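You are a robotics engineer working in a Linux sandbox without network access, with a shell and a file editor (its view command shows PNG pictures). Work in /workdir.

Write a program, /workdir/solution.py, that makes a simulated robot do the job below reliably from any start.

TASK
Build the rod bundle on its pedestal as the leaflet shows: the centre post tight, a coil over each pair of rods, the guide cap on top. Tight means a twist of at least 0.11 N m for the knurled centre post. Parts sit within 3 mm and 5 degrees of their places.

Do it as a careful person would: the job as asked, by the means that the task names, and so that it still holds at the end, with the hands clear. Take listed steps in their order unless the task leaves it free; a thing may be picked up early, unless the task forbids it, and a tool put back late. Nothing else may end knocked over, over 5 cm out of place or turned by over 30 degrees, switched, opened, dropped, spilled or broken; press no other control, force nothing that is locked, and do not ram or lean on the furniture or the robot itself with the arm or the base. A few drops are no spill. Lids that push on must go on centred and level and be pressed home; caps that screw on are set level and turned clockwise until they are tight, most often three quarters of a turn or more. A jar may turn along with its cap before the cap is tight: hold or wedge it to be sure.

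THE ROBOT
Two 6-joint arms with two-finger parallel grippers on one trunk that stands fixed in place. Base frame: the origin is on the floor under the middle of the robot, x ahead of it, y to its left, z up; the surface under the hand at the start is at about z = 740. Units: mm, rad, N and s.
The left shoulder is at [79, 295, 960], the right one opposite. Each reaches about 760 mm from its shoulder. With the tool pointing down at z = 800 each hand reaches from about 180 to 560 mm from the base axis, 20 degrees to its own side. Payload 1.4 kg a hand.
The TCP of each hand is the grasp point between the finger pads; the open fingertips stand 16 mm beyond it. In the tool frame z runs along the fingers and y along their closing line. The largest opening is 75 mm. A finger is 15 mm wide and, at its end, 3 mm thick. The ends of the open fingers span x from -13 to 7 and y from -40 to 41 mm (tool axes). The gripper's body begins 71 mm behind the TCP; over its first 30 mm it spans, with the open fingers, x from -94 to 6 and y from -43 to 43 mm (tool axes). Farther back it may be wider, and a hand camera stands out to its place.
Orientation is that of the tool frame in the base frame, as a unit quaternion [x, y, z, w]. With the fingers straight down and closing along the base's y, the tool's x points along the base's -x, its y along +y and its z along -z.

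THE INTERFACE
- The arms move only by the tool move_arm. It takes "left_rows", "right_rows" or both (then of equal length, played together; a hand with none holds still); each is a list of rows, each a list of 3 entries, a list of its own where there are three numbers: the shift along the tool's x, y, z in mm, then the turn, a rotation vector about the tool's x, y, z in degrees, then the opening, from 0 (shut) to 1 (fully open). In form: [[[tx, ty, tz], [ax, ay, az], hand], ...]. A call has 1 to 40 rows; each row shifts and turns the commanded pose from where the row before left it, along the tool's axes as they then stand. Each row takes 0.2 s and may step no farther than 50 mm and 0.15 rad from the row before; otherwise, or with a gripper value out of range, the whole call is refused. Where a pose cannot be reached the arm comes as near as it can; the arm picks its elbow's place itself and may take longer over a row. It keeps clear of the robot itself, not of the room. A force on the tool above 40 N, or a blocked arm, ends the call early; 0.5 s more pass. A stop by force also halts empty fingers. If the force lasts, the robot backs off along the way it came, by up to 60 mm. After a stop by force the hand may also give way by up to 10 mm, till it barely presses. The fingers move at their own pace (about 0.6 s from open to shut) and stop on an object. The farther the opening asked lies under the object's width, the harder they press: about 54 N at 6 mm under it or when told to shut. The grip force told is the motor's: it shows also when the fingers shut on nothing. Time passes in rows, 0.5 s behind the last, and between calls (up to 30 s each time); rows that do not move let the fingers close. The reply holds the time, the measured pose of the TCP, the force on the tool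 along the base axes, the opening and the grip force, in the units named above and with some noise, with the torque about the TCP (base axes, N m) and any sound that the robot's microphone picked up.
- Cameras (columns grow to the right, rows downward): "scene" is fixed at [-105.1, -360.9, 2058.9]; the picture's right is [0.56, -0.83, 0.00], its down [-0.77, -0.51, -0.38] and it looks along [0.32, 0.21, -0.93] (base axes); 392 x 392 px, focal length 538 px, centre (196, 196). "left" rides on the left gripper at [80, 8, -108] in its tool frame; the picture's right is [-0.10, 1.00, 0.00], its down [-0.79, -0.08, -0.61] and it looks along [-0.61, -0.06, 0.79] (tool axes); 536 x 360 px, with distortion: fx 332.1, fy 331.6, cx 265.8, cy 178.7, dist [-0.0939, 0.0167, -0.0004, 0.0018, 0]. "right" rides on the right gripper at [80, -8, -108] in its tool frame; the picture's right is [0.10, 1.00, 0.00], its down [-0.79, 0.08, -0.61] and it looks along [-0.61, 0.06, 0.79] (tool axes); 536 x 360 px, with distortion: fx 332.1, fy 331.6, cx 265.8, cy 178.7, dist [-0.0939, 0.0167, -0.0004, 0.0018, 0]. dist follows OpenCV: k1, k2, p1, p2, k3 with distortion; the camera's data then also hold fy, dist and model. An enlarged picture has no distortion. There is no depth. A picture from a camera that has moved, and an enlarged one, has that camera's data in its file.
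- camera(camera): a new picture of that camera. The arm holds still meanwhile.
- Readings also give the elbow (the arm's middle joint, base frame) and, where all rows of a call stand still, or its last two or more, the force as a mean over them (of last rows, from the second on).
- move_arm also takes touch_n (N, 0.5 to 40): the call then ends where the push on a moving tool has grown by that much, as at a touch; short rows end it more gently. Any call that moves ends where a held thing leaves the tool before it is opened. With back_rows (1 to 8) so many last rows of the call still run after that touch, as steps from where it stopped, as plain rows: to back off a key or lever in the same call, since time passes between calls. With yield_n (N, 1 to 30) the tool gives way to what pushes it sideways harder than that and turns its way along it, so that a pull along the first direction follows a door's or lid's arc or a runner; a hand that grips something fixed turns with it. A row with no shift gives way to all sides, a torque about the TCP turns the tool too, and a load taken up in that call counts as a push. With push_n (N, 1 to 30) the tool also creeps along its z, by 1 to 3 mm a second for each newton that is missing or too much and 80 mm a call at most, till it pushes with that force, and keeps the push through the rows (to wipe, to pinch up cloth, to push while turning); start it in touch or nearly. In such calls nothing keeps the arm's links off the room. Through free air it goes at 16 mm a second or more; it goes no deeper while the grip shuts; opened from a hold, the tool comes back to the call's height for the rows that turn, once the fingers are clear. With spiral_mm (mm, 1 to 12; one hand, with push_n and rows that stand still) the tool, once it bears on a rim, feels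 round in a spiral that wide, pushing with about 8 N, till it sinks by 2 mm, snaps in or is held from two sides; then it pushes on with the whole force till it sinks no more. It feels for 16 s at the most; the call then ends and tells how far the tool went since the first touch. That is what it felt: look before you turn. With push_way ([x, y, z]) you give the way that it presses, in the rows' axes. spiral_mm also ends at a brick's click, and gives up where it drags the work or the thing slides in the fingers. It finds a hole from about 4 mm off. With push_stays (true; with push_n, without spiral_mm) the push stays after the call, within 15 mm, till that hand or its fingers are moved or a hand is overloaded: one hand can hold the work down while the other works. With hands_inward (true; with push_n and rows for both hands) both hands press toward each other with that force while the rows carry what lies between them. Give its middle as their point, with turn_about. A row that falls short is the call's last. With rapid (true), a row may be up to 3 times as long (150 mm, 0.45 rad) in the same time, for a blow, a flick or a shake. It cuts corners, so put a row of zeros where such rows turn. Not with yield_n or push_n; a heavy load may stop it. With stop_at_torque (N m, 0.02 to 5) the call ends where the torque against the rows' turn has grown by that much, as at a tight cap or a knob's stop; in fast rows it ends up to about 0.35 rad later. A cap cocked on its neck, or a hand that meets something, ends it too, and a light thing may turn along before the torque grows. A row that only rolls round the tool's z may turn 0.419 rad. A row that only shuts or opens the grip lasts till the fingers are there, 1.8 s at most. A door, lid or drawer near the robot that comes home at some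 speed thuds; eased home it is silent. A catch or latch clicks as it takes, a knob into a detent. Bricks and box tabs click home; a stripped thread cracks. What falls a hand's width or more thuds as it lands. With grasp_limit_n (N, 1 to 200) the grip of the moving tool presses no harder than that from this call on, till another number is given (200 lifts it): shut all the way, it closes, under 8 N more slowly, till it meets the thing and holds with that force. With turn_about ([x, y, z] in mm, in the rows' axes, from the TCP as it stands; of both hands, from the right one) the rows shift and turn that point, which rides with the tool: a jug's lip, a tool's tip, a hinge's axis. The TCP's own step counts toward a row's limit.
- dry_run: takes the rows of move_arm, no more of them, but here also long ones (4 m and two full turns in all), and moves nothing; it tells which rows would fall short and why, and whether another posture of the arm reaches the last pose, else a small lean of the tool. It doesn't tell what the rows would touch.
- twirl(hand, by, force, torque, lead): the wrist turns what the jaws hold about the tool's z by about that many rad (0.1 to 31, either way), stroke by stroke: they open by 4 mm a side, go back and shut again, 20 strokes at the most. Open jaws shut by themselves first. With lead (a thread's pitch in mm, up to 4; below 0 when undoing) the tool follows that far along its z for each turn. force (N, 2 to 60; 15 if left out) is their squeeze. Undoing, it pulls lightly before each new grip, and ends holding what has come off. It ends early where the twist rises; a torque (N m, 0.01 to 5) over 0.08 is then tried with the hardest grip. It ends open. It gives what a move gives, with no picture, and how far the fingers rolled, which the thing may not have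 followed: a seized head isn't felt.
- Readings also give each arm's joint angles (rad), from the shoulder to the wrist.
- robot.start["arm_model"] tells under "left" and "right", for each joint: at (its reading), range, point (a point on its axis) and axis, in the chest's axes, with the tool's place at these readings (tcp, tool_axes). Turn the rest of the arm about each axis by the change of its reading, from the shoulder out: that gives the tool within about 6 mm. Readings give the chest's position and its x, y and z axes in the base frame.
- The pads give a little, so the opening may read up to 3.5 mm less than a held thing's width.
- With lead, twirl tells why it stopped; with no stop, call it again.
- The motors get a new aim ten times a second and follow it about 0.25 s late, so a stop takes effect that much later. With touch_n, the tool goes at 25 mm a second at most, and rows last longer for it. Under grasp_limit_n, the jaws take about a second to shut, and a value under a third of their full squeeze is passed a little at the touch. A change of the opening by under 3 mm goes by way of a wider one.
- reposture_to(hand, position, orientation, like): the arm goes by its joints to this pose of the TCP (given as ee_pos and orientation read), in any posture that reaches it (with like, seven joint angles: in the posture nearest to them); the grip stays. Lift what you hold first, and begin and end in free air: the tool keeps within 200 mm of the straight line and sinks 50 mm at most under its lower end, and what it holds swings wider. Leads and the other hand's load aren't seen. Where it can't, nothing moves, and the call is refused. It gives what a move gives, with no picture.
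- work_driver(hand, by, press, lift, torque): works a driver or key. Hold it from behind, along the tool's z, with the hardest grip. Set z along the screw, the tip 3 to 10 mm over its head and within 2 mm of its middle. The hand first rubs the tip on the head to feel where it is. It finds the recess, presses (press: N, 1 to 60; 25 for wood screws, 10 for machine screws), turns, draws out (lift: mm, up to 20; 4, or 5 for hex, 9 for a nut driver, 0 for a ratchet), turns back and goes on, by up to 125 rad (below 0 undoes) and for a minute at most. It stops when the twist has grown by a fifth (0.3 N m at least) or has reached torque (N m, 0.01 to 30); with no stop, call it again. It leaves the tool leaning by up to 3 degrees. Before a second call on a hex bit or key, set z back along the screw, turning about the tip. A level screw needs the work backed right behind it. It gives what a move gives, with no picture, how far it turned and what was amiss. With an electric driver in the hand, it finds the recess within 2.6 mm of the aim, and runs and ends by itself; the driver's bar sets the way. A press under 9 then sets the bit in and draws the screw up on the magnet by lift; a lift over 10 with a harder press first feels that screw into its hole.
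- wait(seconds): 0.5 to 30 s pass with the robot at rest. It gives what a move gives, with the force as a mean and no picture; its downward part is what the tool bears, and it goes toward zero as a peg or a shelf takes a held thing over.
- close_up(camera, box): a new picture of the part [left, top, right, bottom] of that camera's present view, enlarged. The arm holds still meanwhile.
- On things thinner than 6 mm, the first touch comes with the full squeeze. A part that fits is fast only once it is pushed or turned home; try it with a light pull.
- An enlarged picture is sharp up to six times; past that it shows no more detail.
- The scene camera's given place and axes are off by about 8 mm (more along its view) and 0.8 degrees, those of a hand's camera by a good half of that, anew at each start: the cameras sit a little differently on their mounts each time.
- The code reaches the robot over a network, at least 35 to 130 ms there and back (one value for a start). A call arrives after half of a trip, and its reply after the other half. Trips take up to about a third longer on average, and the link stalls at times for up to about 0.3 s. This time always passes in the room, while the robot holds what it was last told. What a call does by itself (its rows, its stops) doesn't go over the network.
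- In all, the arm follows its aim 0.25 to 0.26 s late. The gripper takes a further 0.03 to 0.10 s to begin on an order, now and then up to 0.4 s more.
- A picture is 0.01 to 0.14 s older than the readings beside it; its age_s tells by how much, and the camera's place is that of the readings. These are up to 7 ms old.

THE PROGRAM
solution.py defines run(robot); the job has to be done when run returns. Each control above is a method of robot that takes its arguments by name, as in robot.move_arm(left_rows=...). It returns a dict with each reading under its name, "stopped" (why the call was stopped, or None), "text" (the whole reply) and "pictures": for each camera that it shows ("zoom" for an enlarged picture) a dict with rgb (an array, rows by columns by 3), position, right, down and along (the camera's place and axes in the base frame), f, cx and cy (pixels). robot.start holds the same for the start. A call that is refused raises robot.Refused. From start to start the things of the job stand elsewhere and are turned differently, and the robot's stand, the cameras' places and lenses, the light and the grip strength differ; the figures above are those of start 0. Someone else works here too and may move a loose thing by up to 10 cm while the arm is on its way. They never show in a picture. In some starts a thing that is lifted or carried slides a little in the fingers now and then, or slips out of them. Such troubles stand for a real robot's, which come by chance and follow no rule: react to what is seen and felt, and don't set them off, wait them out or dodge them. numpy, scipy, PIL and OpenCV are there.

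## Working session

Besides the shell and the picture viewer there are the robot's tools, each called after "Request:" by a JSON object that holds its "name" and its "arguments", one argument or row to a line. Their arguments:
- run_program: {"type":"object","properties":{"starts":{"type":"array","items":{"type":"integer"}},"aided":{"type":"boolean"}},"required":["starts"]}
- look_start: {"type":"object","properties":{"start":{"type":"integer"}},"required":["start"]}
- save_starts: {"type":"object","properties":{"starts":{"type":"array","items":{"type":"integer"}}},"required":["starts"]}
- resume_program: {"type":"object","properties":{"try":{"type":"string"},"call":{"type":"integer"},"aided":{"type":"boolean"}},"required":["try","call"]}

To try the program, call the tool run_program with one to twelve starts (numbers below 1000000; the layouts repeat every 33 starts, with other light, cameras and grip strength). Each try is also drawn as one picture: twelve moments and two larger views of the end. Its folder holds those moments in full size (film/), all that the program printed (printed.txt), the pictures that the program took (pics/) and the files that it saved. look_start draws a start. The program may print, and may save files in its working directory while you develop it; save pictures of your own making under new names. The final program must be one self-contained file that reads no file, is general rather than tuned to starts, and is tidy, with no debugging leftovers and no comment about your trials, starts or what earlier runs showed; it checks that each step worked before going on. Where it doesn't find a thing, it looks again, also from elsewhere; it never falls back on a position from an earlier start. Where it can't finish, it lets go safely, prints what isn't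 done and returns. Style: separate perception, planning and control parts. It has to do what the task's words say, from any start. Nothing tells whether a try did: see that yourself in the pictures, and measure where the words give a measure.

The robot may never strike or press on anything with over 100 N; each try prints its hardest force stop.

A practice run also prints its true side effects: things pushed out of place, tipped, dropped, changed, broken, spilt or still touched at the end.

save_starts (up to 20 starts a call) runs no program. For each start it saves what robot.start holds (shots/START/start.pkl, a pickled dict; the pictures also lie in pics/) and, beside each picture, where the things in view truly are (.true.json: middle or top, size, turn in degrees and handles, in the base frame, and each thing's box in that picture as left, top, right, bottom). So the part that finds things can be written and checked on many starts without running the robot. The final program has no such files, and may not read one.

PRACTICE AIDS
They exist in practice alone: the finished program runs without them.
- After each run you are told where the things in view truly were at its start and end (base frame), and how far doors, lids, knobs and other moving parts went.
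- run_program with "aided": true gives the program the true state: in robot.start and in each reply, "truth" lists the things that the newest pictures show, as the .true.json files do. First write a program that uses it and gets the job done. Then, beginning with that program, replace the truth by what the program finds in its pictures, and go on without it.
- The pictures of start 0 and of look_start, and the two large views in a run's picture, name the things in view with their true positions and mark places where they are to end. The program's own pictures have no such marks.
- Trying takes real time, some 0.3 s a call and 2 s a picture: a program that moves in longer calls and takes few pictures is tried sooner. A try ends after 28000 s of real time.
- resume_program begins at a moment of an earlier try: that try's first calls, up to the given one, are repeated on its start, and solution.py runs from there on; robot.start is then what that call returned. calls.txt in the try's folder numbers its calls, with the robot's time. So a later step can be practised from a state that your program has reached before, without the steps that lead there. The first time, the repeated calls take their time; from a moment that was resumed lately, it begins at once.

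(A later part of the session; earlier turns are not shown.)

```bash
cd /workdir && cat src/e_finding.py
```

```text
# =====================================================================================
# Perception: finding the things, and where the hands truly are
# =====================================================================================
def colour_features(image):
    """Red and blue against green, and brightness, all as logarithms."""
    logs = np.log(image + 2)
    return logs[..., 0] - logs[..., 1], logs[..., 2] - logs[..., 1], logs.mean(-1)


class Palette:
    """Tells colours apart relative to the green table, as each camera has a cast of its own."""

    def __init__(self, views):
        red, blue, light = colour_features(np.vstack([view.image for view in views]))
        green = (red > -0.5) & (red < -0.12) & (blue > -0.3) & (blue < 0) & (light > 3.5)
        self.red, self.blue, self.light = (np.median(feature[green]) for feature in (red, blue, light))

    def masks(self, view):
        red, blue, light = colour_features(view.image)
        red, blue = red - self.red, blue - self.blue
        table = (np.hypot(red, blue) < 0.09) & (view.hidden == 0)
        light = light - (np.percentile(light[table], 70) if table.mean() > 0.03 else self.light)
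        copper = (red > 0.47) & (blue < -0.1)
        cream = (red > 0.17) & (red < 0.4) & (blue > -0.16) & (blue < 0.03) & (light > -0.25)
        near_copper = cv2.dilate(np.uint8(copper), np.ones((5, 5), np.uint8)) > 0
        masks = {"table": table, "copper": copper, "cream": cream, "blue": blue > 0.7, "bluish": blue > 0.38,
                 "brass": (red > 0.15) & (blue < -0.16) & ~near_copper,
                 "white": (red > 0.12) & (blue > 0.04) & (blue < 0.25) & (light > -0.4),
                 "black": (red > 0.08) & (blue > 0.03) & (blue < 0.36) & (light < -0.55)}
        return {name: mask & (view.hidden == 0) for name, mask in masks.items()}


def blob_places(view, mask, shape):
    """Middles of the patches of a mask that have about the size of this shape."""
    mask = cv2.morphologyEx(np.uint8(mask), cv2.MORPH_CLOSE, np.ones((3, 3), np.uint8))
    mask = cv2.morphologyEx(mask, cv2.MORPH_OPEN, np.ones((3, 3), np.uint8))
    _, _, stats, centres = cv2.connectedComponentsWithStats(mask)
    stand = shape.standing(shape.postures[0], TABLE_Z)
    places = []
    for area, centre in zip(stats[1:, cv2.CC_STAT_AREA], centres[1:]):
        place = view.at_height(centre, apply(stand, shape.middle)[2])
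        if area > 12 and distance(place, view.eye) < 750:
            expected = view.silhouette(Thing(shape, shift(place * (1, 1, 0)) @ stand).pieces()).sum()
            if 0.2 * expected < area < 3.5 * expected:
                places.append(place)
    return places


def outline_guesses(view, mask, shape, place, stands):
    """Poses over the origin, each moved to where its outline covers the mask best near a place.

    Gives those poses, how much they cover, and what share of their outline that is."""
    likely = np.where(view.hidden, 0, np.where(mask, 1, -0.7))
    patch, likely = view.patch(likely, place, 2.2 * shape.size, 110)
    guesses = []
    for stand in stands:
        height = apply(stand, shape.middle)[2]
        middle = patch.at_height((55, 55), height)
        outline = patch.silhouette(shape.coloured(shift(middle * (1, 1, 0)) @ stand))
        cover = cv2.matchTemplate(likely, np.float32(outline[20:90, 20:90]), cv2.TM_CCORR)
        _, best, _, corner = cv2.minMaxLoc(cover)
        middle = patch.at_height(np.add(corner, 35), height)
        guesses.append((shift(middle * (1, 1, 0)) @ stand, best, best / max(outline.sum(), 1)))
    return [np.array(column) for column in zip(*guesses)]


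def best_spin(view, fit):
    """A fit in that turn about its axis which shows the small marks best."""
    turned = [fit.pose @ turn("z", spin * DEG) for spin in fit.shape.spins]
    return max((fit_edges(view, Thing(fit.shape, T, spread(T, 1.5, (3, 3, 8), T))) for T in turned),
               key=lambda other: other.score) if len(turned) > 1 else fit


def recognise(view, mask, shape, place, postures, floors, tries=4):
    """The best fit of a shape near a place; its score is for both edges and colour.

    The postures that cover most of the mask are tried, and in any case the first one."""
    stands = [shape.standing(posture, floor) for posture in postures for floor in floors]
    poses, covers, shares = outline_guesses(view, mask, shape, place, stands)
    if shares[np.argmax(covers)] < 0.05:
        return None
    order, first = np.argsort(-covers)[:tries], np.argmax(covers[:len(floors)])
    fits = {i: fit_edges(view, Thing(shape, poses[i], spread(poses[i], (4, 4, 3 + len(floors)), 6)))
            for i in (*order, first)}
    fullest = max(order, key=lambda i: fits[i].score + covers[i] / covers.max())
    fits = [best_spin(view, fits[i]) for i in sorted({fullest, first})]
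    for fit in fits:
        outline = (view.silhouette(shape.coloured(fit.pose)) > 0) & (view.hidden == 0)
        fit.score *= min(1.0, mask[outline].sum() / (0.45 * outline.sum() + 1))
    return max(fits, key=merit)


def colour_share(view, masks, thing):
    """The share of a thing's visible outline that has its colour just inside; of a rod, only the nose counts."""
    edges = visible_edges(view, thing.shape, thing.pose)
    if thing.shape is ROD:
        edges = edges[(edges[:, 2] > ROD.NOSE + 1) & (edges[:, 2] < ROD.LENGTH - 2)]
    inside = view.project(apply(thing.pose, edges[:, :3] - 1.8 * edges[:, 3:6]))
    return view.lookup(masks[thing.shape.colour], inside).sum() / max(len(edges), 1)


def fit_in_all(views, thing):
    """A thing fitted to several views in turn, with the mean of their scores."""
    fits = [thing]
    for view in views * 2:
        fits.append(refit(view, fits[-1], 0.7, 0.5))
    fits = fits[-len(views):]
    return replace(fits[-1], score=np.mean([fit.score for fit in fits]), found=sum(fit.found for fit in fits))


def recognise_anyhow(views, shape, place):
    """The best fit of a shape near a place, in any posture and at any height, from views with their masks."""
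    heights = place[2] + np.arange(-30, 31, 4.0)
    around = np.stack(grid(*[np.linspace(-0.7, 0.7, 25) * shape.size] * 2, heights - place[2]), -1) + place
    inside = np.all([view.lookup(masks[shape.colour] | (view.hidden > 0), view.project(around), True)
                     for view, masks in views], axis=0)
    inside &= np.any([view.lookup(masks[shape.colour], view.project(around)) for view, masks in views], axis=0)
    if not inside.any():
        return None
    middle = np.median(around[inside], axis=0)
    stands = rise(middle[2]) @ shape.any_postures @ shift(-shape.middle)
    guesses = [outline_guesses(view, masks[shape.colour] & (view.hidden == 0), shape, middle, stands)
               for view, masks in views]
    order = np.argsort(-sum(covers / max(covers.max(), 1) for _, covers, _ in guesses))[:16]
    views = [view for view, _ in views]
    starts = [best_spin(views[0], fit_edges(views[0], Thing(shape, T, spread(T, 5, 10)))) for T in guesses[0][0][order]]
    return max((fit_in_all(views, start) for start in starts), key=merit)


def find_fingertips(view, opening):
    """How far the fingers are shifted from where the camera's given place would have them."""
    shape = Fingertips(opening)
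    edges = shape.edges(view.eye)
    shifts = shift(np.stack(grid(*[np.arange(-18, 18.1, 1.5)] * 3), -1))
    light = colour_features(view.image)[2]
    contrast = sum(side * view.lookup(light, view.project(apply(shifts, edges[:, :3] + side * edges[:, 3:6])))
                   for side in (1, -1))
    T = shifts[np.argmax(contrast.clip(-0.5, 0.5).mean(1))]
    return fit_edges(view, Thing(shape, T, spread(T, 3, 0.01)))


def find_leaflet(views):
    """The leaflet's pose from pairs of a view and its masks: white within its border, table around it."""
    half, along = LEAFLET.WIDTH / 2, np.linspace(-0.9, 0.9, 13) * LEAFLET.WIDTH / 2
    heights = np.linspace(15, 200, 7)

    def border(gap):
        front = np.c_[0 * along - gap, along, 0 * along] if gap > 0 else LEAFLET.sheet(along, 0 * along - gap)
        return np.vstack([front, LEAFLET.sheet(*grid((-half - gap, half + gap), heights))])

    best = np.array([600.0, 0, 0])
    for steps, counts, gap in (((12, 20, 5 * DEG), (18, 15, 3), 14), ((3, 4, 1.25 * DEG), (6, 7, 4), 5)):
        x, y, yaw = grid(*[b + s * np.arange(-n, n + 1) for b, s, n in zip(best, steps, counts)])
        poses = shift(np.c_[x, y, 0 * x + TABLE_Z]) @ turn("z", yaw)
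        inner, outer = apply(poses, border(-gap)), apply(poses, border(gap))
        votes = sum((view.lookup(masks["white"], view.project(inner))
                     & view.lookup(masks["table"], view.project(outer))).sum(1) for view, masks in views)
        winners = votes >= 0.95 * votes.max()
        best = np.array([x[winners].mean(), y[winners].mean(), yaw[winners].mean()])
    return Thing(LEAFLET, shift((best[0], best[1], TABLE_Z)) @ turn("z", best[2]), fitted=True)


def table_bounds(views):
    """The least and greatest x and y at which the table is seen."""
    points = []
    for view, masks in views:
        solid = cv2.erode(np.uint8(masks["table"]), np.ones((7, 7), np.uint8))
        points.append(view.at_height(np.argwhere(solid[::3, ::3])[:, ::-1] * 3, TABLE_Z))
    return np.percentile(np.vstack(points)[:, :2], (0.1, 99.9), axis=0)


def bare_spots(views):
    """Places on the table, each with the radius within which nothing but table was seen."""
    x, y = np.arange(150, 700, 10), np.arange(-600, 600, 10)
    cells = np.stack(grid(x, y, [TABLE_Z]), -1)
    bare = np.any([view.lookup(masks["table"], view.project(cells)) for view, masks in views], axis=0)
    room = cv2.distanceTransform(np.pad(np.uint8(bare).reshape(len(x), -1), 1), cv2.DIST_L2, 5)[1:-1, 1:-1]
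    return np.c_[cells, 10 * room.ravel()][bare]


def update_stock(scene, views, shape, upset=False):
    """Brings the loose things of one kind up to date with wide views, given as pairs with their masks."""
    alike = (PEDESTAL, COLLAR) if shape is COLLAR or not upset else ()
    backdrop = [box_corners(*scene.SHELF)] + [piece for thing in scene.things for piece in thing.pieces()
                                              if thing.fitted and thing.shape in (LEAFLET, shape, *alike)]
    views = [(view.without(backdrop, 4), masks) for view, masks in views]
    places, near = [], 12 + shape.size / 4
    for view, masks in views:
        mask = masks[shape.colour] & (view.hidden == 0)
        places += [(view, mask, place) for place in blob_places(view, mask, shape) if scene.on_table(place)]
    for thing in scene.loose(shape):
        in_view = any(distance(view.eye, thing.middle) < 450 and view.shows(apply(thing.pose, shape.corners)).all()
                      for view, _ in views)
        seen = any(distance(place[:2], thing.middle[:2]) < near for *_, place in places)
        if in_view and not seen and not thing.inspected:
            scene.things.remove(thing)
    places.sort(key=lambda entry: -entry[0].shows(circle(shape.size / 2, entry[2], 12)).mean()
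                + distance(entry[0].eye, entry[2]) / 1000)
    tried = []
    for view, mask, place in places:
        known = any(distance(place[:2], thing.middle[:2]) < near and thing.score > 0.7 and thing.found > 45
                    for thing in scene.loose(shape))
        if known or sum(distance(place, old) < near for old in tried) > 1:
            continue
        tried.append(place)
        floors = scene.floors(shape, place) if upset else scene.floors()
        fit = recognise(view, mask, shape, place, shape.all_postures if upset else shape.postures, floors, 3)
        if fit and fit.score > (0.25 if upset else 0.35) + 0.12 * scene.letdowns(fit):
            rivals = [fit] + [thing for thing in scene.loose(shape) if distance(fit.middle, thing.middle) < near]
            scene.things = [thing for thing in scene.things if thing not in rivals]
            scene.things.append(max(rivals, key=merit))
    for thing in sorted(scene.loose(shape), key=merit):
        if scene.missing(shape) < 0:
            scene.things.remove(thing)


def racked_rods(rack, places=RACK.PLACES):
    poses = [shift(apply(rack.pose, place - UP * RACK.DEPTH)) for place in places]
    return [Thing(ROD, T, spread(T, 0.7, (1.5, 1.5, 0.1))) for T in poses]


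def nose_absent(view, masks, rod):
    """Whether a view shows the place of a rod's nose with nothing blue at it."""
    nose = apply(rod.pose, UP * ROD.BLUE)
    around = nose + np.stack(grid(*[(-3, 0, 3)] * 3), -1)
    return bool(view.shows(nose)) and not view.lookup(masks["blue"], view.project(around)).any()


def find_rack(scene, view, masks, near, places):
    """The rack near a point: cream within the border of its top, and a blue nose over each of these places."""
    noses = places + UP * (ROD.BLUE - RACK.DEPTH)
    cream = masks["cream"] & (view.silhouette(scene.fitted(PEDESTAL)[0].pieces()) == 0)
    others = [thing for thing in scene.things if scene.holder(thing).shape is not RACK]
    to_blue = cv2.distanceTransform(np.uint8(~masks["blue"]), cv2.DIST_L2, 3) / view.scale(near + 100 * UP)

    def ranked(T, steps, counts, gap):
        x, y, yaw = grid(*[step * np.arange(-n, n + 1) for step, n in zip(steps, counts)])
        poses = T @ shift(np.c_[x, y, 0 * x]) @ turn("z", yaw * DEG)
        inner, outer, under = (view.lookup(cream, view.project(apply(poses, points))) for points in
                               (RACK.border(-gap), RACK.border(gap), RACK.border(gap) - 2 * UP * RACK.HALF))
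        nose_gaps = view.lookup(to_blue, view.project(apply(poses, noses)), 99)
        return poses[np.argsort(-(inner & ~(outer & under)).sum(1) - 3 * np.exp(-(nose_gaps / gap) ** 2).sum(1))]

    rough, fits = ranked(shift(np.r_[near[:2], RACK.TOP]), (9, 9, 8), (13, 13, 22), 9), []
    for _ in range(4):
        T = ranked(rough[0], (2, 2, 1.5), (6, 6, 5), 2.5)[0]
        rough = rough[distance(apply(rough, RACK.PLACES[:1])[:, 0], apply(rough[0], RACK.PLACES[0])) > 15]
        rack = Thing(RACK, T, spread(T, (4, 4, 2), (0.4, 0.4, 2)))
        rack = fit_edges(view.among(others + racked_rods(rack, places)), rack)
        absent = sum(nose_absent(view, masks, rod) for rod in racked_rods(rack, places))
        fits.append(replace(rack, score=rack.score * 0.88 ** absent))
    return max(fits, key=merit)


def spot_rack(scene, views):
    """The full rack, from the wide view that shows it best."""
    backdrop = [piece for thing in scene.things if thing.fitted for piece in thing.pieces()]
    best = Thing(RACK, np.eye(4))
    for view, masks in views:
        for place in blob_places(view, masks["cream"] & (view.without(backdrop, 4).hidden == 0), RACK):
            if scene.on_table(place) and merit(best) < 65:
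                best = max(best, find_rack(scene, view, masks, place, RACK.PLACES), key=merit)
    return best


def bar_likeness(view, masks):
    """From 0 to 1, how clearly each pixel lies on a bar about as wide as a rod: a dark or a less green one."""
    size = int(4.5 * ROD.RADIUS * view.scale(view.at_height(view.centre, TABLE_Z))) | 1
    disc = cv2.getStructuringElement(cv2.MORPH_ELLIPSE, (size, size))
    red, _, light = colour_features(view.image)
    least, most = (cv2.morphologyEx(red, kind, disc) for kind in (cv2.MORPH_OPEN, cv2.MORPH_CLOSE))
    green = np.median(red[masks["table"]]) if masks["table"].any() else -0.26
    dark = (least > green + 0.14) | (most > green + 0.25)
    bar = np.maximum((least < green + 0.14) * (red - least) / 0.16,
                     dark * cv2.morphologyEx(light, cv2.MORPH_BLACKHAT, disc) / 0.3)
    return np.clip(bar - 0.2, 0, 1) * (view.hidden == 0)


def may_rest(scene, poses):
    """Whether a rod could rest at each pose: clear of other things, and level, upright or leaning on one of them."""
    axis = apply(poses, np.outer(np.linspace(5, ROD.LENGTH - 5, 12), UP))
    gaps = scene.gaps_at(axis, [rod for rod in scene.loose(ROD) if scene.holder(rod) is rod])
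    leans = np.where(axis[..., 2] > np.percentile(axis[..., 2], 30, axis=1, keepdims=True), gaps, np.inf).min(1) < 10
    return (gaps.min(1) > -2) & (leans | (abs(poses[:, 2, 2]) < 0.08) | (poses[:, 2, 2] > 0.998))


def trace_rod(scene, views, pixel):
    """The rod whose nose the first view shows at a pixel, along whichever way all views show a bar."""
    view, postures = views[0][0], all_ways(steepest=120, step=3)
    ray, poses = view.rays(pixel), []
    for floor in [TABLE_Z] + scene.floors(ROD, view.at_height(pixel, TABLE_Z)):
        height = floor + ROD.RADIUS + np.maximum(*np.outer((ROD.BLUE, ROD.BLUE - ROD.LENGTH), postures[:, 2, 2]))
        poses.append(shift(view.eye + np.outer((height - view.eye[2]) / ray[2], ray)) @ postures @ rise(-ROD.BLUE))
    poses = np.vstack(poses)
    body, beyond, nose = (apply(poses, np.outer(heights, UP))
                          for heights in (np.arange(3, 96, 6), (-7, -12, -17), [ROD.BLUE]))
    votes = 1.5 * (abs(poses[:, 2, 2]) < 0.01) + 6 * may_rest(scene, poses)
    for other, masks in views:
        slack = np.ones((1 if other is view else int(5 * other.scale(nose[0, 0])) | 1,) * 2, np.uint8)
        bars, blue = cv2.dilate(bar_likeness(other, masks), slack), cv2.dilate(np.uint8(masks["bluish"]), slack)
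        votes += (other.lookup(bars, other.project(body)).sum(1) - other.lookup(bars, other.project(beyond)).sum(1)
                  + 4 * other.lookup(blue, other.project(nose))[:, 0]) * (1 if other is view else 0.6)
    fits = [fit_edges(view, Thing(ROD, T, spread(T, 2, (2, 2, 0.1), T @ rise(ROD.BLUE))))
            for T in poses[np.r_[np.argsort(-votes)[:5], np.argmax(votes * (poses[:, 2, 2] > 0.9999))]]]
    return max(fits, key=merit)


def stray_noses(scene, view, masks, known):
    """The pixels at which a view shows what may be a blue nose, other than these rods'; the bluest first."""
    print_area = LEAFLET.sheet(*grid((-LEAFLET.WIDTH / 2, LEAFLET.WIDTH / 2), (25, LEAFLET.LENGTH)))
    hidden = [box_corners(*scene.SHELF), apply(scene.fitted(LEAFLET)[0].pose, print_area)]
    around_nose = np.vstack([circle(8, UP * z, 8) for z in (ROD.NOSE - 3, ROD.LENGTH + 3)])
    hidden += [apply(rod.pose, around_nose) for rod in known]
    free, blueness, noses = view.without(hidden, 3).hidden == 0, colour_features(view.image)[1], []
    for colour in ("bluish", "blue"):
        mask = cv2.morphologyEx(np.uint8(masks[colour]), cv2.MORPH_CLOSE, np.ones((3, 3), np.uint8))
        _, labels, stats, centres = cv2.connectedComponentsWithStats(mask)
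        for label, (area, centre) in enumerate(zip(stats[:, cv2.CC_STAT_AREA], centres)):
            place = view.at_height(centre, TABLE_Z)
            scale = view.scale(place)
            if (label and scene.on_table(place) and 20 < area / scale ** 2 < 400 and view.lookup(free, centre)
                    and all(distance(centre, other) > 12 * scale for _, other in noses)):
                noses.append((np.percentile(blueness[labels == label], 80), centre))
    return [centre for _, centre in sorted(noses, key=lambda nose: -nose[0])]


def update_rods(scene, view, masks):
    """Adds the missing rods that a wide view shows: standing in the rack, or strayed."""
    for rod in racked_rods(scene.loose(RACK)[0]):
        if (scene.missing(ROD) > 0 and not nose_absent(view, masks, rod)
                and all(distance(other.middle, rod.middle) > 15 for other in scene.loose(ROD))):
            fit = refit(view.among(scene.things), rod, 2.0, 1.0)
            if fit.score > 0.7 + 0.1 * scene.letdowns(fit) and fit.found > 15:
                scene.things.append(rod)
    fits = [trace_rod(scene, [(view, masks)], pixel)
            for pixel in stray_noses(scene, view, masks, scene.loose(ROD) + scene.fitted(ROD))[:3]]
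    for fit in sorted(fits, key=merit, reverse=True)[:max(scene.missing(ROD), 0)]:
        if fit.score > 0.65 + 0.1 * scene.letdowns(fit) and fit.found > 45:
            scene.things.append(fit)


def pinched(shape, T, frame):
    """A part that was at T in the tool's frame, once the pads have squared and centred it."""
    point = apply(frame, PAD)
    T = turned_about(T, aligning(T[:3, 2], T[:3, 2] * (1, 0, 1)), apply(T, point))
    T = shift(-apply(T, point) * (0, 1, 0)) @ T
    return Thing(shape, T, spread(T, (1.5, 0.5, 1.0), (1.0, 2.5, 2.5), shift(PAD)))


def nose_slide(view, blue, T):
    """How far a rod that was at T has slid along itself, going by where its blue nose is seen."""
    heights, slides = np.arange(92.5, 126), np.arange(-25.0, 13)
    radii = np.interp(heights, (ROD.TAPER, ROD.LENGTH), (ROD.RADIUS, ROD.TIP))
    facing = unit(apply(inverse(T), view.eye) * (1, 1, 0))
    P = apply(T @ rise(slides), np.outer(radii, facing) + np.outer(heights, UP))
    seen, nose = view.lookup(blue, view.project(P)), (heights > ROD.NOSE) & (heights < ROD.LENGTH)
    votes = np.where(nose, 2 * seen - view.shows(P), -seen).sum(1)
    best = np.argmax(votes)
    return slides[best] if votes[best] > max(votes[abs(slides) < 2].max() + 2, 6) else 0.0


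def fit_held(view, masks, tool, held):
    """The part in a hand, in the tool's frame.  Where it isn't as before, it is sought slid and swung."""
    T = tool @ held.pose
    loose = spread(T, (2, 0.5, 2), (1, 4, 3), tool @ shift(PAD))
    slid = nose_slide(view, masks["blue"], T) if held.shape is ROD else 0.0
    near = held.cov + loose / 50 + spread(T, (0, 0, min(abs(slid), 3)), 0, T)
    starts = T @ rise(np.unique([slid] if abs(slid) > 7 else [0, slid / 2, slid]))
    best = max((fit_edges(view, Thing(held.shape, start, near)) for start in starts), key=merit)
    T = best.pose if slid else T
    slides = (0,) if held.shape is ROD else range(-15, 16, 5)
    for enough, gain, slides, swings in ((0.93, 6, (0,), (0,)), (0.7, 15, slides, range(-30, 31, 6))):
        if best.score < enough:
            pads, axis = apply(tool, PAD), np.r_[0, 0, 0, tool[:3, 1]]
            starts = [turned_about(T @ rise(float(slide)), twist(axis * swing * DEG), pads)
                      for slide, swing in zip(*grid(slides, swings))]
            fit = max((fit_edges(view, Thing(held.shape, start, loose)) for start in starts), key=merit)
            fit = fit_edges(view, Thing(held.shape, fit.pose, loose))
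            if merit(fit) > merit(best) + gain and fit.found > best.found + gain / 2:
                best = fit
    return replace(best, pose=inverse(tool) @ best.pose)


def foot_on(view, T, level):
    """Where a rod near pose T meets a light face at a level: going down the rod, the first step to brighter."""
    eye = apply(inverse(T), view.eye)
    rim = circle(ROD.RADIUS - 0.5, (0, 0, 0), 36)
    feet = T @ rise((level - T[2, 3]) / T[2, 2] + np.arange(12, -12, -0.2))
    pixels = view.project(apply(feet, rim[unit(rim) @ unit(eye * (1, 1, 0)) > 0.6]))
    light = cv2.remap(colour_features(view.image)[2], np.float32(pixels), None, cv2.INTER_LINEAR,
                      borderMode=cv2.BORDER_REPLICATE).mean(1)
    steps = light[6:] - light[:-6]
    peaks = 4 + np.flatnonzero((steps[1:-1] >= steps[:-2]) & (steps[1:-1] > steps[2:])
                               & (steps[1:-1] > max(0.1, 0.4 * steps.max())))
    if not len(peaks) or view.lookup(view.hidden, pixels[max(peaks[0] - 12, 0):peaks[0] + 5]).any():
        return None
    return view.at_height(view.project(feet[peaks[0], :3, 3]), level)


def with_foot_at(T, foot):
    """The pose of a held rod, swung and slid in the pads so that its lower end is at a point."""
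    swung = turned_about(T, aligning(T[:3, 3] - PAD, foot - PAD), PAD)
    return pose(swung[:3, :3], foot)


@dataclass
class Sighting:
    """The pedestal as fitted in the frame of a tool, and the joint angles at the time."""

    kinematics: Kinematics
    joints: np.ndarray
    pedestal: Thing


def agreeing(sightings):
    """The largest group of sightings that put the pedestal at about one place.  The leaflet shows it too."""
    places = np.array([(s.kinematics.tool(s.joints) @ s.pedestal.pose)[:3, 3] for s in sightings])
    near = distance(places[:, None], places) < 80
    best = np.argmax(near @ [merit(sighting.pedestal) for sighting in sightings])
    return [sighting for sighting, agrees in zip(sightings, near[best]) if agrees]


def calibrate(sightings):
    """Fits the errors of the arms so that all sightings agree on a level pedestal; gives that pedestal."""
    groups = []
    first = sightings[0].kinematics.tool(sightings[0].joints) @ sightings[0].pedestal.pose
    start = np.r_[first[:2, 3], np.arctan2(first[1, 0], first[0, 0])]
    for kinematics in {sighting.kinematics: None for sighting in sightings}:
        own = [sighting for sighting in sightings if sighting.kinematics is kinematics]
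        q = np.array([sighting.joints for sighting in own])
        seen, weights = [], []
        for sighting, tool in zip(own, kinematics.tool(q)):
            T = sighting.pedestal.pose
            quarter = QUARTERS[np.argmax((tool @ T @ QUARTERS)[:, :3, 0] @ first[:3, 0])]
            cov = sighting.pedestal.cov + spread(T, 0.35, 0.12)
            seen.append((T, inverse(quarter)))
            weights.append(np.linalg.cholesky(np.linalg.inv(cov)).T)
        groups.append((kinematics, q, kinematics.gravity_torque(q), *np.swapaxes(seen, 0, 1), np.array(weights)))

    def pedestal_pose(x):
        return shift((x[0], x[1], TABLE_Z + PEDESTAL.HEIGHT)) @ turn("z", x[2])

    def residuals(x):
        parts = [x[3:]]
        for (kinematics, q, torque, seen, quarters, weights), errors in zip(groups, x[3:].reshape(-1, 24)):
            kinematics.errors = errors * kinematics.ERROR_SIZE
            miss = untwist(inverse(kinematics.tool(q, torque) @ seen) @ pedestal_pose(x) @ quarters)
            miss = np.einsum("nij,nj->ni", weights, miss)
            parts.append((miss / (1 + (miss ** 2).sum(1, keepdims=True) / 25) ** 0.25).ravel())
        return np.concatenate(parts)

    x = least_squares(residuals, np.r_[start, np.zeros(24 * len(groups))], x_scale="jac").x
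    misfit = np.sqrt(np.mean(residuals(x)[len(x) - 3:] ** 2))
    return Thing(PEDESTAL, pedestal_pose(x), spread(pedestal_pose(x), 0.3, 0.1), 1 / max(misfit, 1), fitted=True)
```

```bash
cd /workdir && cat src/d_vision.py; cat dev/hooks.py; cat dev/m2.py
```

```text
# =====================================================================================
# Perception: pictures and the fitting of shapes to them
# =====================================================================================
def camera_pose(picture):
    axes = np.array([picture["right"], picture["down"], picture["along"]]).T
    return pose(Rotation.from_matrix(axes).as_matrix(), picture["position"])


class View:
    """An undistorted picture, the pose of its camera, which pixels are hidden, and what may hide more."""

    blockers = ()
    exact = False  # whether the camera's pose was put right by things in the picture

    def __init__(self, picture, camera):
        self.image = cv2.GaussianBlur(picture["rgb"].astype(np.float32), (0, 0), 0.8)
        self.focal, self.centre = picture["f"], np.array([picture["cx"], picture["cy"]]) - 0.5
        self.camera = camera
        self.hidden = np.zeros(self.image.shape[:2], np.uint8)

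    @property
    def eye(self):
        return self.camera[:3, 3]

    def project(self, P):
        local = apply(inverse(self.camera), P)
        return local[..., :2] / np.maximum(local[..., 2:], 1) * self.focal + self.centre

    def rays(self, pixels):
        flat = (np.asarray(pixels, float) - self.centre) / self.focal
        return unit(np.concatenate([flat, np.ones(flat.shape[:-1] + (1,))], -1)) @ self.camera[:3, :3].T

    def at_height(self, pixels, z):
        rays = self.rays(pixels)
        return self.eye + rays * (z - self.eye[2]) / np.minimum(rays[..., 2:], -1e-3)

    def scale(self, point):
        """Pixels per mm at a point."""
        return self.focal / max(apply(inverse(self.camera), point)[2], 1)

    def silhouette(self, pieces):
        mask = np.zeros_like(self.hidden)
        for piece in pieces:
            outline = cv2.convexHull(np.int32(np.clip(self.project(piece), -2e4, 2e4) * 16))
            cv2.fillConvexPoly(mask, outline, 1, shift=4)
        return mask

    def without(self, pieces, border=2):
        """The same view, with what these convex pieces cover counted as hidden."""
        other = copy(self)
        other.hidden = self.hidden | cv2.dilate(self.silhouette(pieces), np.ones((2 * border + 1,) * 2, np.uint8))
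        return other

    def among(self, things):
        """The same view, with these things hiding whatever lies behind or within them."""
        other = copy(self)
        other.blockers = things
        return other

    def patch(self, layer, point, mm, pixels):
        """A small square view around a point, and a layer of this picture as it lies in that view."""
        other, factor = copy(self), pixels / (mm * self.scale(point))
        offset = pixels / 2 - self.project(point) * factor
        other.focal, other.centre = self.focal * factor, self.centre * factor + offset
        other.hidden = np.zeros((pixels, pixels), np.uint8)
        smooth = cv2.GaussianBlur(np.float32(layer), (0, 0), 0.4 / factor)
        return other, cv2.warpAffine(smooth, np.c_[np.eye(2) * factor, offset], (pixels, pixels))

    def lookup(self, layer, pixels, outside=0):
        x, y = np.moveaxis(np.rint(pixels).astype(int), -1, 0)
        rows, columns = layer.shape
        inside = (x > 2) & (x < columns - 3) & (y > 2) & (y < rows - 3)
        return np.where(inside, layer[y.clip(0, rows - 1), x.clip(0, columns - 1)], outside)

    def shows(self, P):
        return self.lookup(self.hidden, self.project(P), 1) == 0


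def visible_edges(view, shape, T):
    eye = apply(inverse(T), view.eye)
    edges = shape.edges(eye)
    edges = edges[view.shows(apply(T, edges[:, :3]))]
    steps = np.r_[0.7, 1.5, 2.5, 4, 6, 8:60:3.0][:, None]
    toward_eye = edges[:, None, :3] + unit(eye - edges[:, :3])[:, None] * steps
    edges = edges[(shape.distance(toward_eye) > -0.12).all(1)]
    steps = np.arange(2, 150, 4.0)
    P = apply(T, edges[:, :3])
    toward_eye, free = P[:, None] + unit(view.eye - P)[:, None] * steps[:, None], np.ones(len(P), bool)
    for thing in view.blockers if len(P) else ():
        if distance(toward_eye[::4, ::2], thing.middle).min() < thing.shape.size / 2 + 10:
            free &= (thing.distance(toward_eye) > np.minimum(0.1 * steps - 0.7, 1.5)).all(1)
    return edges[free]


def match_edges(view, T, edges, window, shadowed=False):
    """Seeks each edge along its normal in the picture; gives the place, the normal and a weight.

    A shadowed thing is told from green or blue ground by its hue alone."""
    pixels = view.project(apply(T, edges[:, :3]))
    normal = unit((edges[:, 3:6] @ (inverse(view.camera) @ T)[:3, :3].T)[:, :2])
    offsets = np.arange(-window - 1, window + 1.01, 0.5)
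    across = pixels[:, None] + normal[:, None] * offsets[:, None]
    along = normal[:, None, ::-1] * (-1.5, 1.5)
    profile = sum(cv2.remap(view.image, np.float32(across + k * along), None, cv2.INTER_CUBIC,
                            borderMode=cv2.BORDER_REPLICATE) for k in (-1, 0, 1)) / 3
    slope, offsets = profile[:, 2:] - profile[:, :-2], offsets[1:-1]
    strength = np.linalg.norm(slope, axis=2) / 1.7
    if shadowed:
        hue = 100 * np.log(np.maximum(profile[..., 1], 5) / np.maximum(profile[..., 0], 5))
        strength = np.where(hue.max(1, keepdims=True) > 12, hue[:, 2:] - hue[:, :-2], strength)
    strength = np.where(edges[:, 6:].any(1)[:, None], np.einsum("nkc,nc->nk", slope, edges[:, 6:]), strength)
    before, middle, after = strength[:, :-2], strength[:, 1:-1], strength[:, 2:]
    peaks = np.where((middle >= after) & (middle > before), np.maximum(middle, 0), 0)
    best = np.arange(len(edges)), np.argmax(np.sqrt(peaks) * np.exp(-0.5 * (offsets[1:-1] / window) ** 2), 1)
    refinement = 0.25 * (before - after)[best] / np.minimum((before - 2 * middle + after)[best], -1e-6)
    found = pixels + normal * (offsets[1:-1][best[1]] + refinement.clip(-0.5, 0.5))[:, None]
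    return found, normal, np.where(peaks[best] > 1.2, np.minimum(peaks[best] / 4, 1), 0)


def fit_edges(view, thing):
    """The thing as this view shows it: its edges fitted to the picture, under its pose as a prior.

    A seventh unknown takes up the blur that makes all outlines look a little wider or narrower."""
    shape, T, swell = thing.shape, thing.pose, 0.0
    scale = view.scale(apply(T, shape.middle))
    prior = np.zeros((7, 7))
    prior[:6, :6], prior[6, 6] = np.linalg.inv(thing.cov), (0.25 + shape.blur * scale) ** -2
    doubt = np.sqrt(np.trace(thing.cov[:3, :3]) / 3 + np.trace(thing.cov[3:, 3:]) / 3 * (shape.size / 4) ** 2)
    widest = np.clip(2 * doubt * scale, 4, np.clip(shape.size * scale / 12, 4, 22))
    for window in np.r_[np.geomspace(widest, 2, 3 + int(widest / 5)), 2]:
        edges = visible_edges(view, shape, T)
        if len(edges) < 12:
            return Thing(shape, thing.pose, thing.cov)
        found, normal, weight = match_edges(view, T, edges, window, shape is ROD and T[2, 2] < 0.6)
        for tolerance in np.maximum(window / np.array([1, 1.75, 2.5]), 0.8):
            to_camera = inverse(view.camera) @ T
            P = apply(to_camera, edges[:, :3])
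            error = ((found - view.project(apply(T, edges[:, :3]))) * normal).sum(1) - swell
            slope = np.c_[normal, -(normal * P[:, :2]).sum(1) / P[:, 2]] * view.focal / P[:, 2:] @ to_camera[:3, :3]
            J = np.c_[slope, np.cross(edges[:, :3], slope), np.ones(len(P))]
            w = weight / (1 + (error / tolerance) ** 2) ** 2 / tolerance ** 2
            information = J.T @ (J * w[:, None]) + prior
            so_far = np.r_[untwist(inverse(thing.pose) @ T), swell]
            step = np.linalg.solve(information, J.T @ (w * error) - prior @ so_far)
            T, swell = T @ twist(step[:6]), swell + step[6]
    met = (weight > 0.3) & (abs(error) < 1.2)
    return Thing(shape, T, np.linalg.inv(information)[:6, :6], float(met.mean()), int(met.sum()))


def merit(fit):
    """How much speaks for a fit: the edges that were found, less a part of those that weren't."""
    return fit.found * (1.7 - 0.7 / max(fit.score, 0.1))


def refit(view, thing, mm, degrees):
    """The thing as a further view shows it, given that it may seem to have moved by so much."""
    return fit_edges(view, Thing(thing.shape, thing.pose, thing.cov + spread(thing.pose, mm, degrees)))


def refit_nearby(view, thing, mm, degrees):
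    """The same; where the fit is poor, the thing is also sought a little aside."""
    best = refit(view, thing, mm, degrees)
    if best.score < 0.75:
        fits = [refit(view, replace(thing, pose=shift(aside) @ thing.pose), mm, degrees)
                for aside in np.vstack([circle(3.5, (0, 0, 0), 6), circle(7, (0, 0, 0), 10)])]
        best = max([best] + fits, key=lambda fit: merit(fit) - distance(fit.middle, thing.middle))
    return best

# ---------------- development only
import pickle, time, traceback, sys, io, zlib, base64
np.set_printoptions(precision=2,suppress=True,linewidth=200)
class Tap:
    def __init__(s,robot): s.robot=robot; s.Refused=robot.Refused; s.start=robot.start; s.n=0; s.log=[]; s.truth={}; s.t=0; s.see(robot.start)
    def see(s,r):
        s.t=r.get('t',s.t)
        if 'truth' in r: s.last_truth=r['truth']
    def __getattr__(s,name):
        if name.startswith('_') or name in('last_truth',): raise AttributeError(name)
        def call(**kw):
            s.n+=1; t=time.time(); r=getattr(s.robot,name)(**kw); s.see(r); SPENT[name]=SPENT.get(name,0)+round(time.time()-t,2)
            r['real']=time.time()-t; s.log.append((name,kw,r))
            if r.get('stopped') or 'short' in r.get('text','') or (name!='close_up' and set(kw)-{'left_rows','right_rows'} and VERBOSE): print(f'   [{s.n}] {name}',{k:v for k,v in kw.items() if 'rows' not in k},'STOP:',r.get('stopped'),'|',' / '.join(l for l in r['text'].split('\n') if not l.startswith(('left_','right_','chest','t:')))[:400])
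            return r
        return call
VERBOSE=False; SPENT={}
NOTES=[]
class _P(pickle.Pickler):
    def persistent_id(s,o):
        if isinstance(o,Tap): return 'robot'
        for n in('PEDESTAL','RACK','LEAFLET','COLLAR','POST','ROD','COIL','CAP'):
            if o is globals()[n]: return n
        if isinstance(o,type) and globals().get(o.__name__) is o and o.__module__==Job.__module__: return o.__name__
    def reducer_override(s,o):
        if not isinstance(o,type) and type(o).__module__==Job.__module__ and hasattr(o,'__dict__') and not callable(o):
            d=o.__dict__
            if isinstance(o,View): d=dict(d,image=d['image'].astype(np.float16))
            return (object.__new__,(type(o),),d)
        return NotImplemented
def dumps(o):
    f=io.BytesIO(); _P(f).dump(o); return f.getvalue()
def loads(b,robot=None):
    class U(pickle.Unpickler):
        def persistent_load(s,p): return robot if p=='robot' else globals()[p]
    return U(io.BytesIO(b)).load()
def _fix(s,d):
    s.__dict__.update(d); s.image=s.image.astype(np.float32)
View.__setstate__=_fix
View.__copy__=lambda s:(lambda o:(o.__dict__.update(s.__dict__),o)[1])(object.__new__(View))
def save(name,o): open(name,'wb').write(dumps(o))
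_MEM=[None]
_read=Arm.read
def _reading(s,r): _read(s,r); s.force=np.array(r[s.side+'_wrist_force'])
Arm.read=_reading
def remember(x=None):
    if x is not None: _MEM[0]=x
    return _MEM[0]
def note(tag,*a):
    if tag=='before': return
    out=[]
    for x in a:
        if isinstance(x,View): NOTES.append((tag,ROBOT.n,x,next((y for y in a if isinstance(y,Thing)),None),[y for y in a if isinstance(y,tuple)]))
        elif isinstance(x,tuple): pass
        elif isinstance(x,Thing): out.append(f'{x.shape.name} {x.middle.round(1)} tilt {x.tilt/DEG:.1f} sc {x.score:.2f}/{x.found}')
        elif isinstance(x,Grasp):
            z=x.frame[:3,2]; out.append(f'{x.arm.side} cost {x.cost:.1f} w {x.width:.0f}/{x.opening:.0f} pitch {np.arctan2(np.hypot(z[0],z[1]),-z[2])/DEG*(1 if x.frame[2,0]<=0 else -1):.0f} h {apply(x.frame,PAD)[2]:.0f}')
        elif isinstance(x,np.ndarray) and x.shape==(6,): out.append(str(np.r_[x[:3],x[3:]/DEG].round(1)))
        elif isinstance(x,np.ndarray): out.append(str(x.round(1)))
        elif isinstance(x,float): out.append(f'{x:.2f}')
        else: out.append(str(x))
    print(f'[{ROBOT.n} {ROBOT.t:.0f}s] {tag}:',' '.join(out))
def finish(robot,t0):
    save('notes.pkl',NOTES); pickle.dump((robot.start,[(n,k,{a:b for a,b in r.items() if a!='pictures'}) for n,k,r in robot.log]),open('log.pkl','wb'))
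    print('real',round(time.time()-t0),'sim',robot.t,'calls',robot.n,{k:round(v) for k,v in SPENT.items()})
def begin(robot,resume=None):
    global ROBOT
    ROBOT=robot=Tap(robot)
    if resume:
        robot.n,job=loads(open(resume,'rb').read(),robot)
        return robot,job
    return robot,Job(robot)
def checkpoint(job): save(f'job_{ROBOT.n}.pkl',(ROBOT.n,job)); print('checkpoint',ROBOT.n)
def rest(job,shapes=None):
    for shape in shapes or (COLLAR,POST,ROD,COIL,CAP):
        if shape not in job.seats: job.seats[shape]=plan_seats(job.scene,job.arms,shape)
        for seat in job.seats[shape]:
            if seat.part is None:
                job.persist(job.screw_on if shape is POST else job.fit,seat); checkpoint(job)
    job.persist(job.look_over)
    job.persist(job.leave)
    print('BUILT')
def inject(drops):
    """drops: {(shape name, number of the carry): share of the way}"""
    travel,take,count,todo=Arm.travel,Job.take,{},[]
    def taking(job,grasp,part):
        take(job,grasp,part); k=count[part.shape.name]=count.get(part.shape.name,0)+1
        todo[:]=[drops[part.shape.name,k]] if (part.shape.name,k) in drops else []
    def dropping(arm,scene,goal,opening=None):
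        if todo and arm.held is not None:
            f=todo.pop()
            T=arm.kinematics.tool(arm.joints+(goal-arm.joints)*f); top=max(T[2,3],arm.tool[2,3],arm.kinematics.tool(goal)[2,3]+(25 if 0.4<f<1 else 0))
            if f>0: travel(arm,scene,arm.kinematics.joints(rise(top-T[2,3])@T))
            arm.set_opening(arm.width+8); arm.set_opening(0); note('DROPPED',f,arm.load)
            raise Stopped('dropped on purpose')
        travel(arm,scene,goal,opening)
    Arm.travel,Job.take=dropping,taking
def run(robot):
    t0=time.time(); robot,job=begin(robot)
    try:
        job.persist(job.prepare); checkpoint(job)
        for t in job.scene.things:
            if t.shape is not ROD: note('stock',t)
        rest(job)
    except Exception: traceback.print_exc(file=sys.stdout)
    finish(robot,t0)
```

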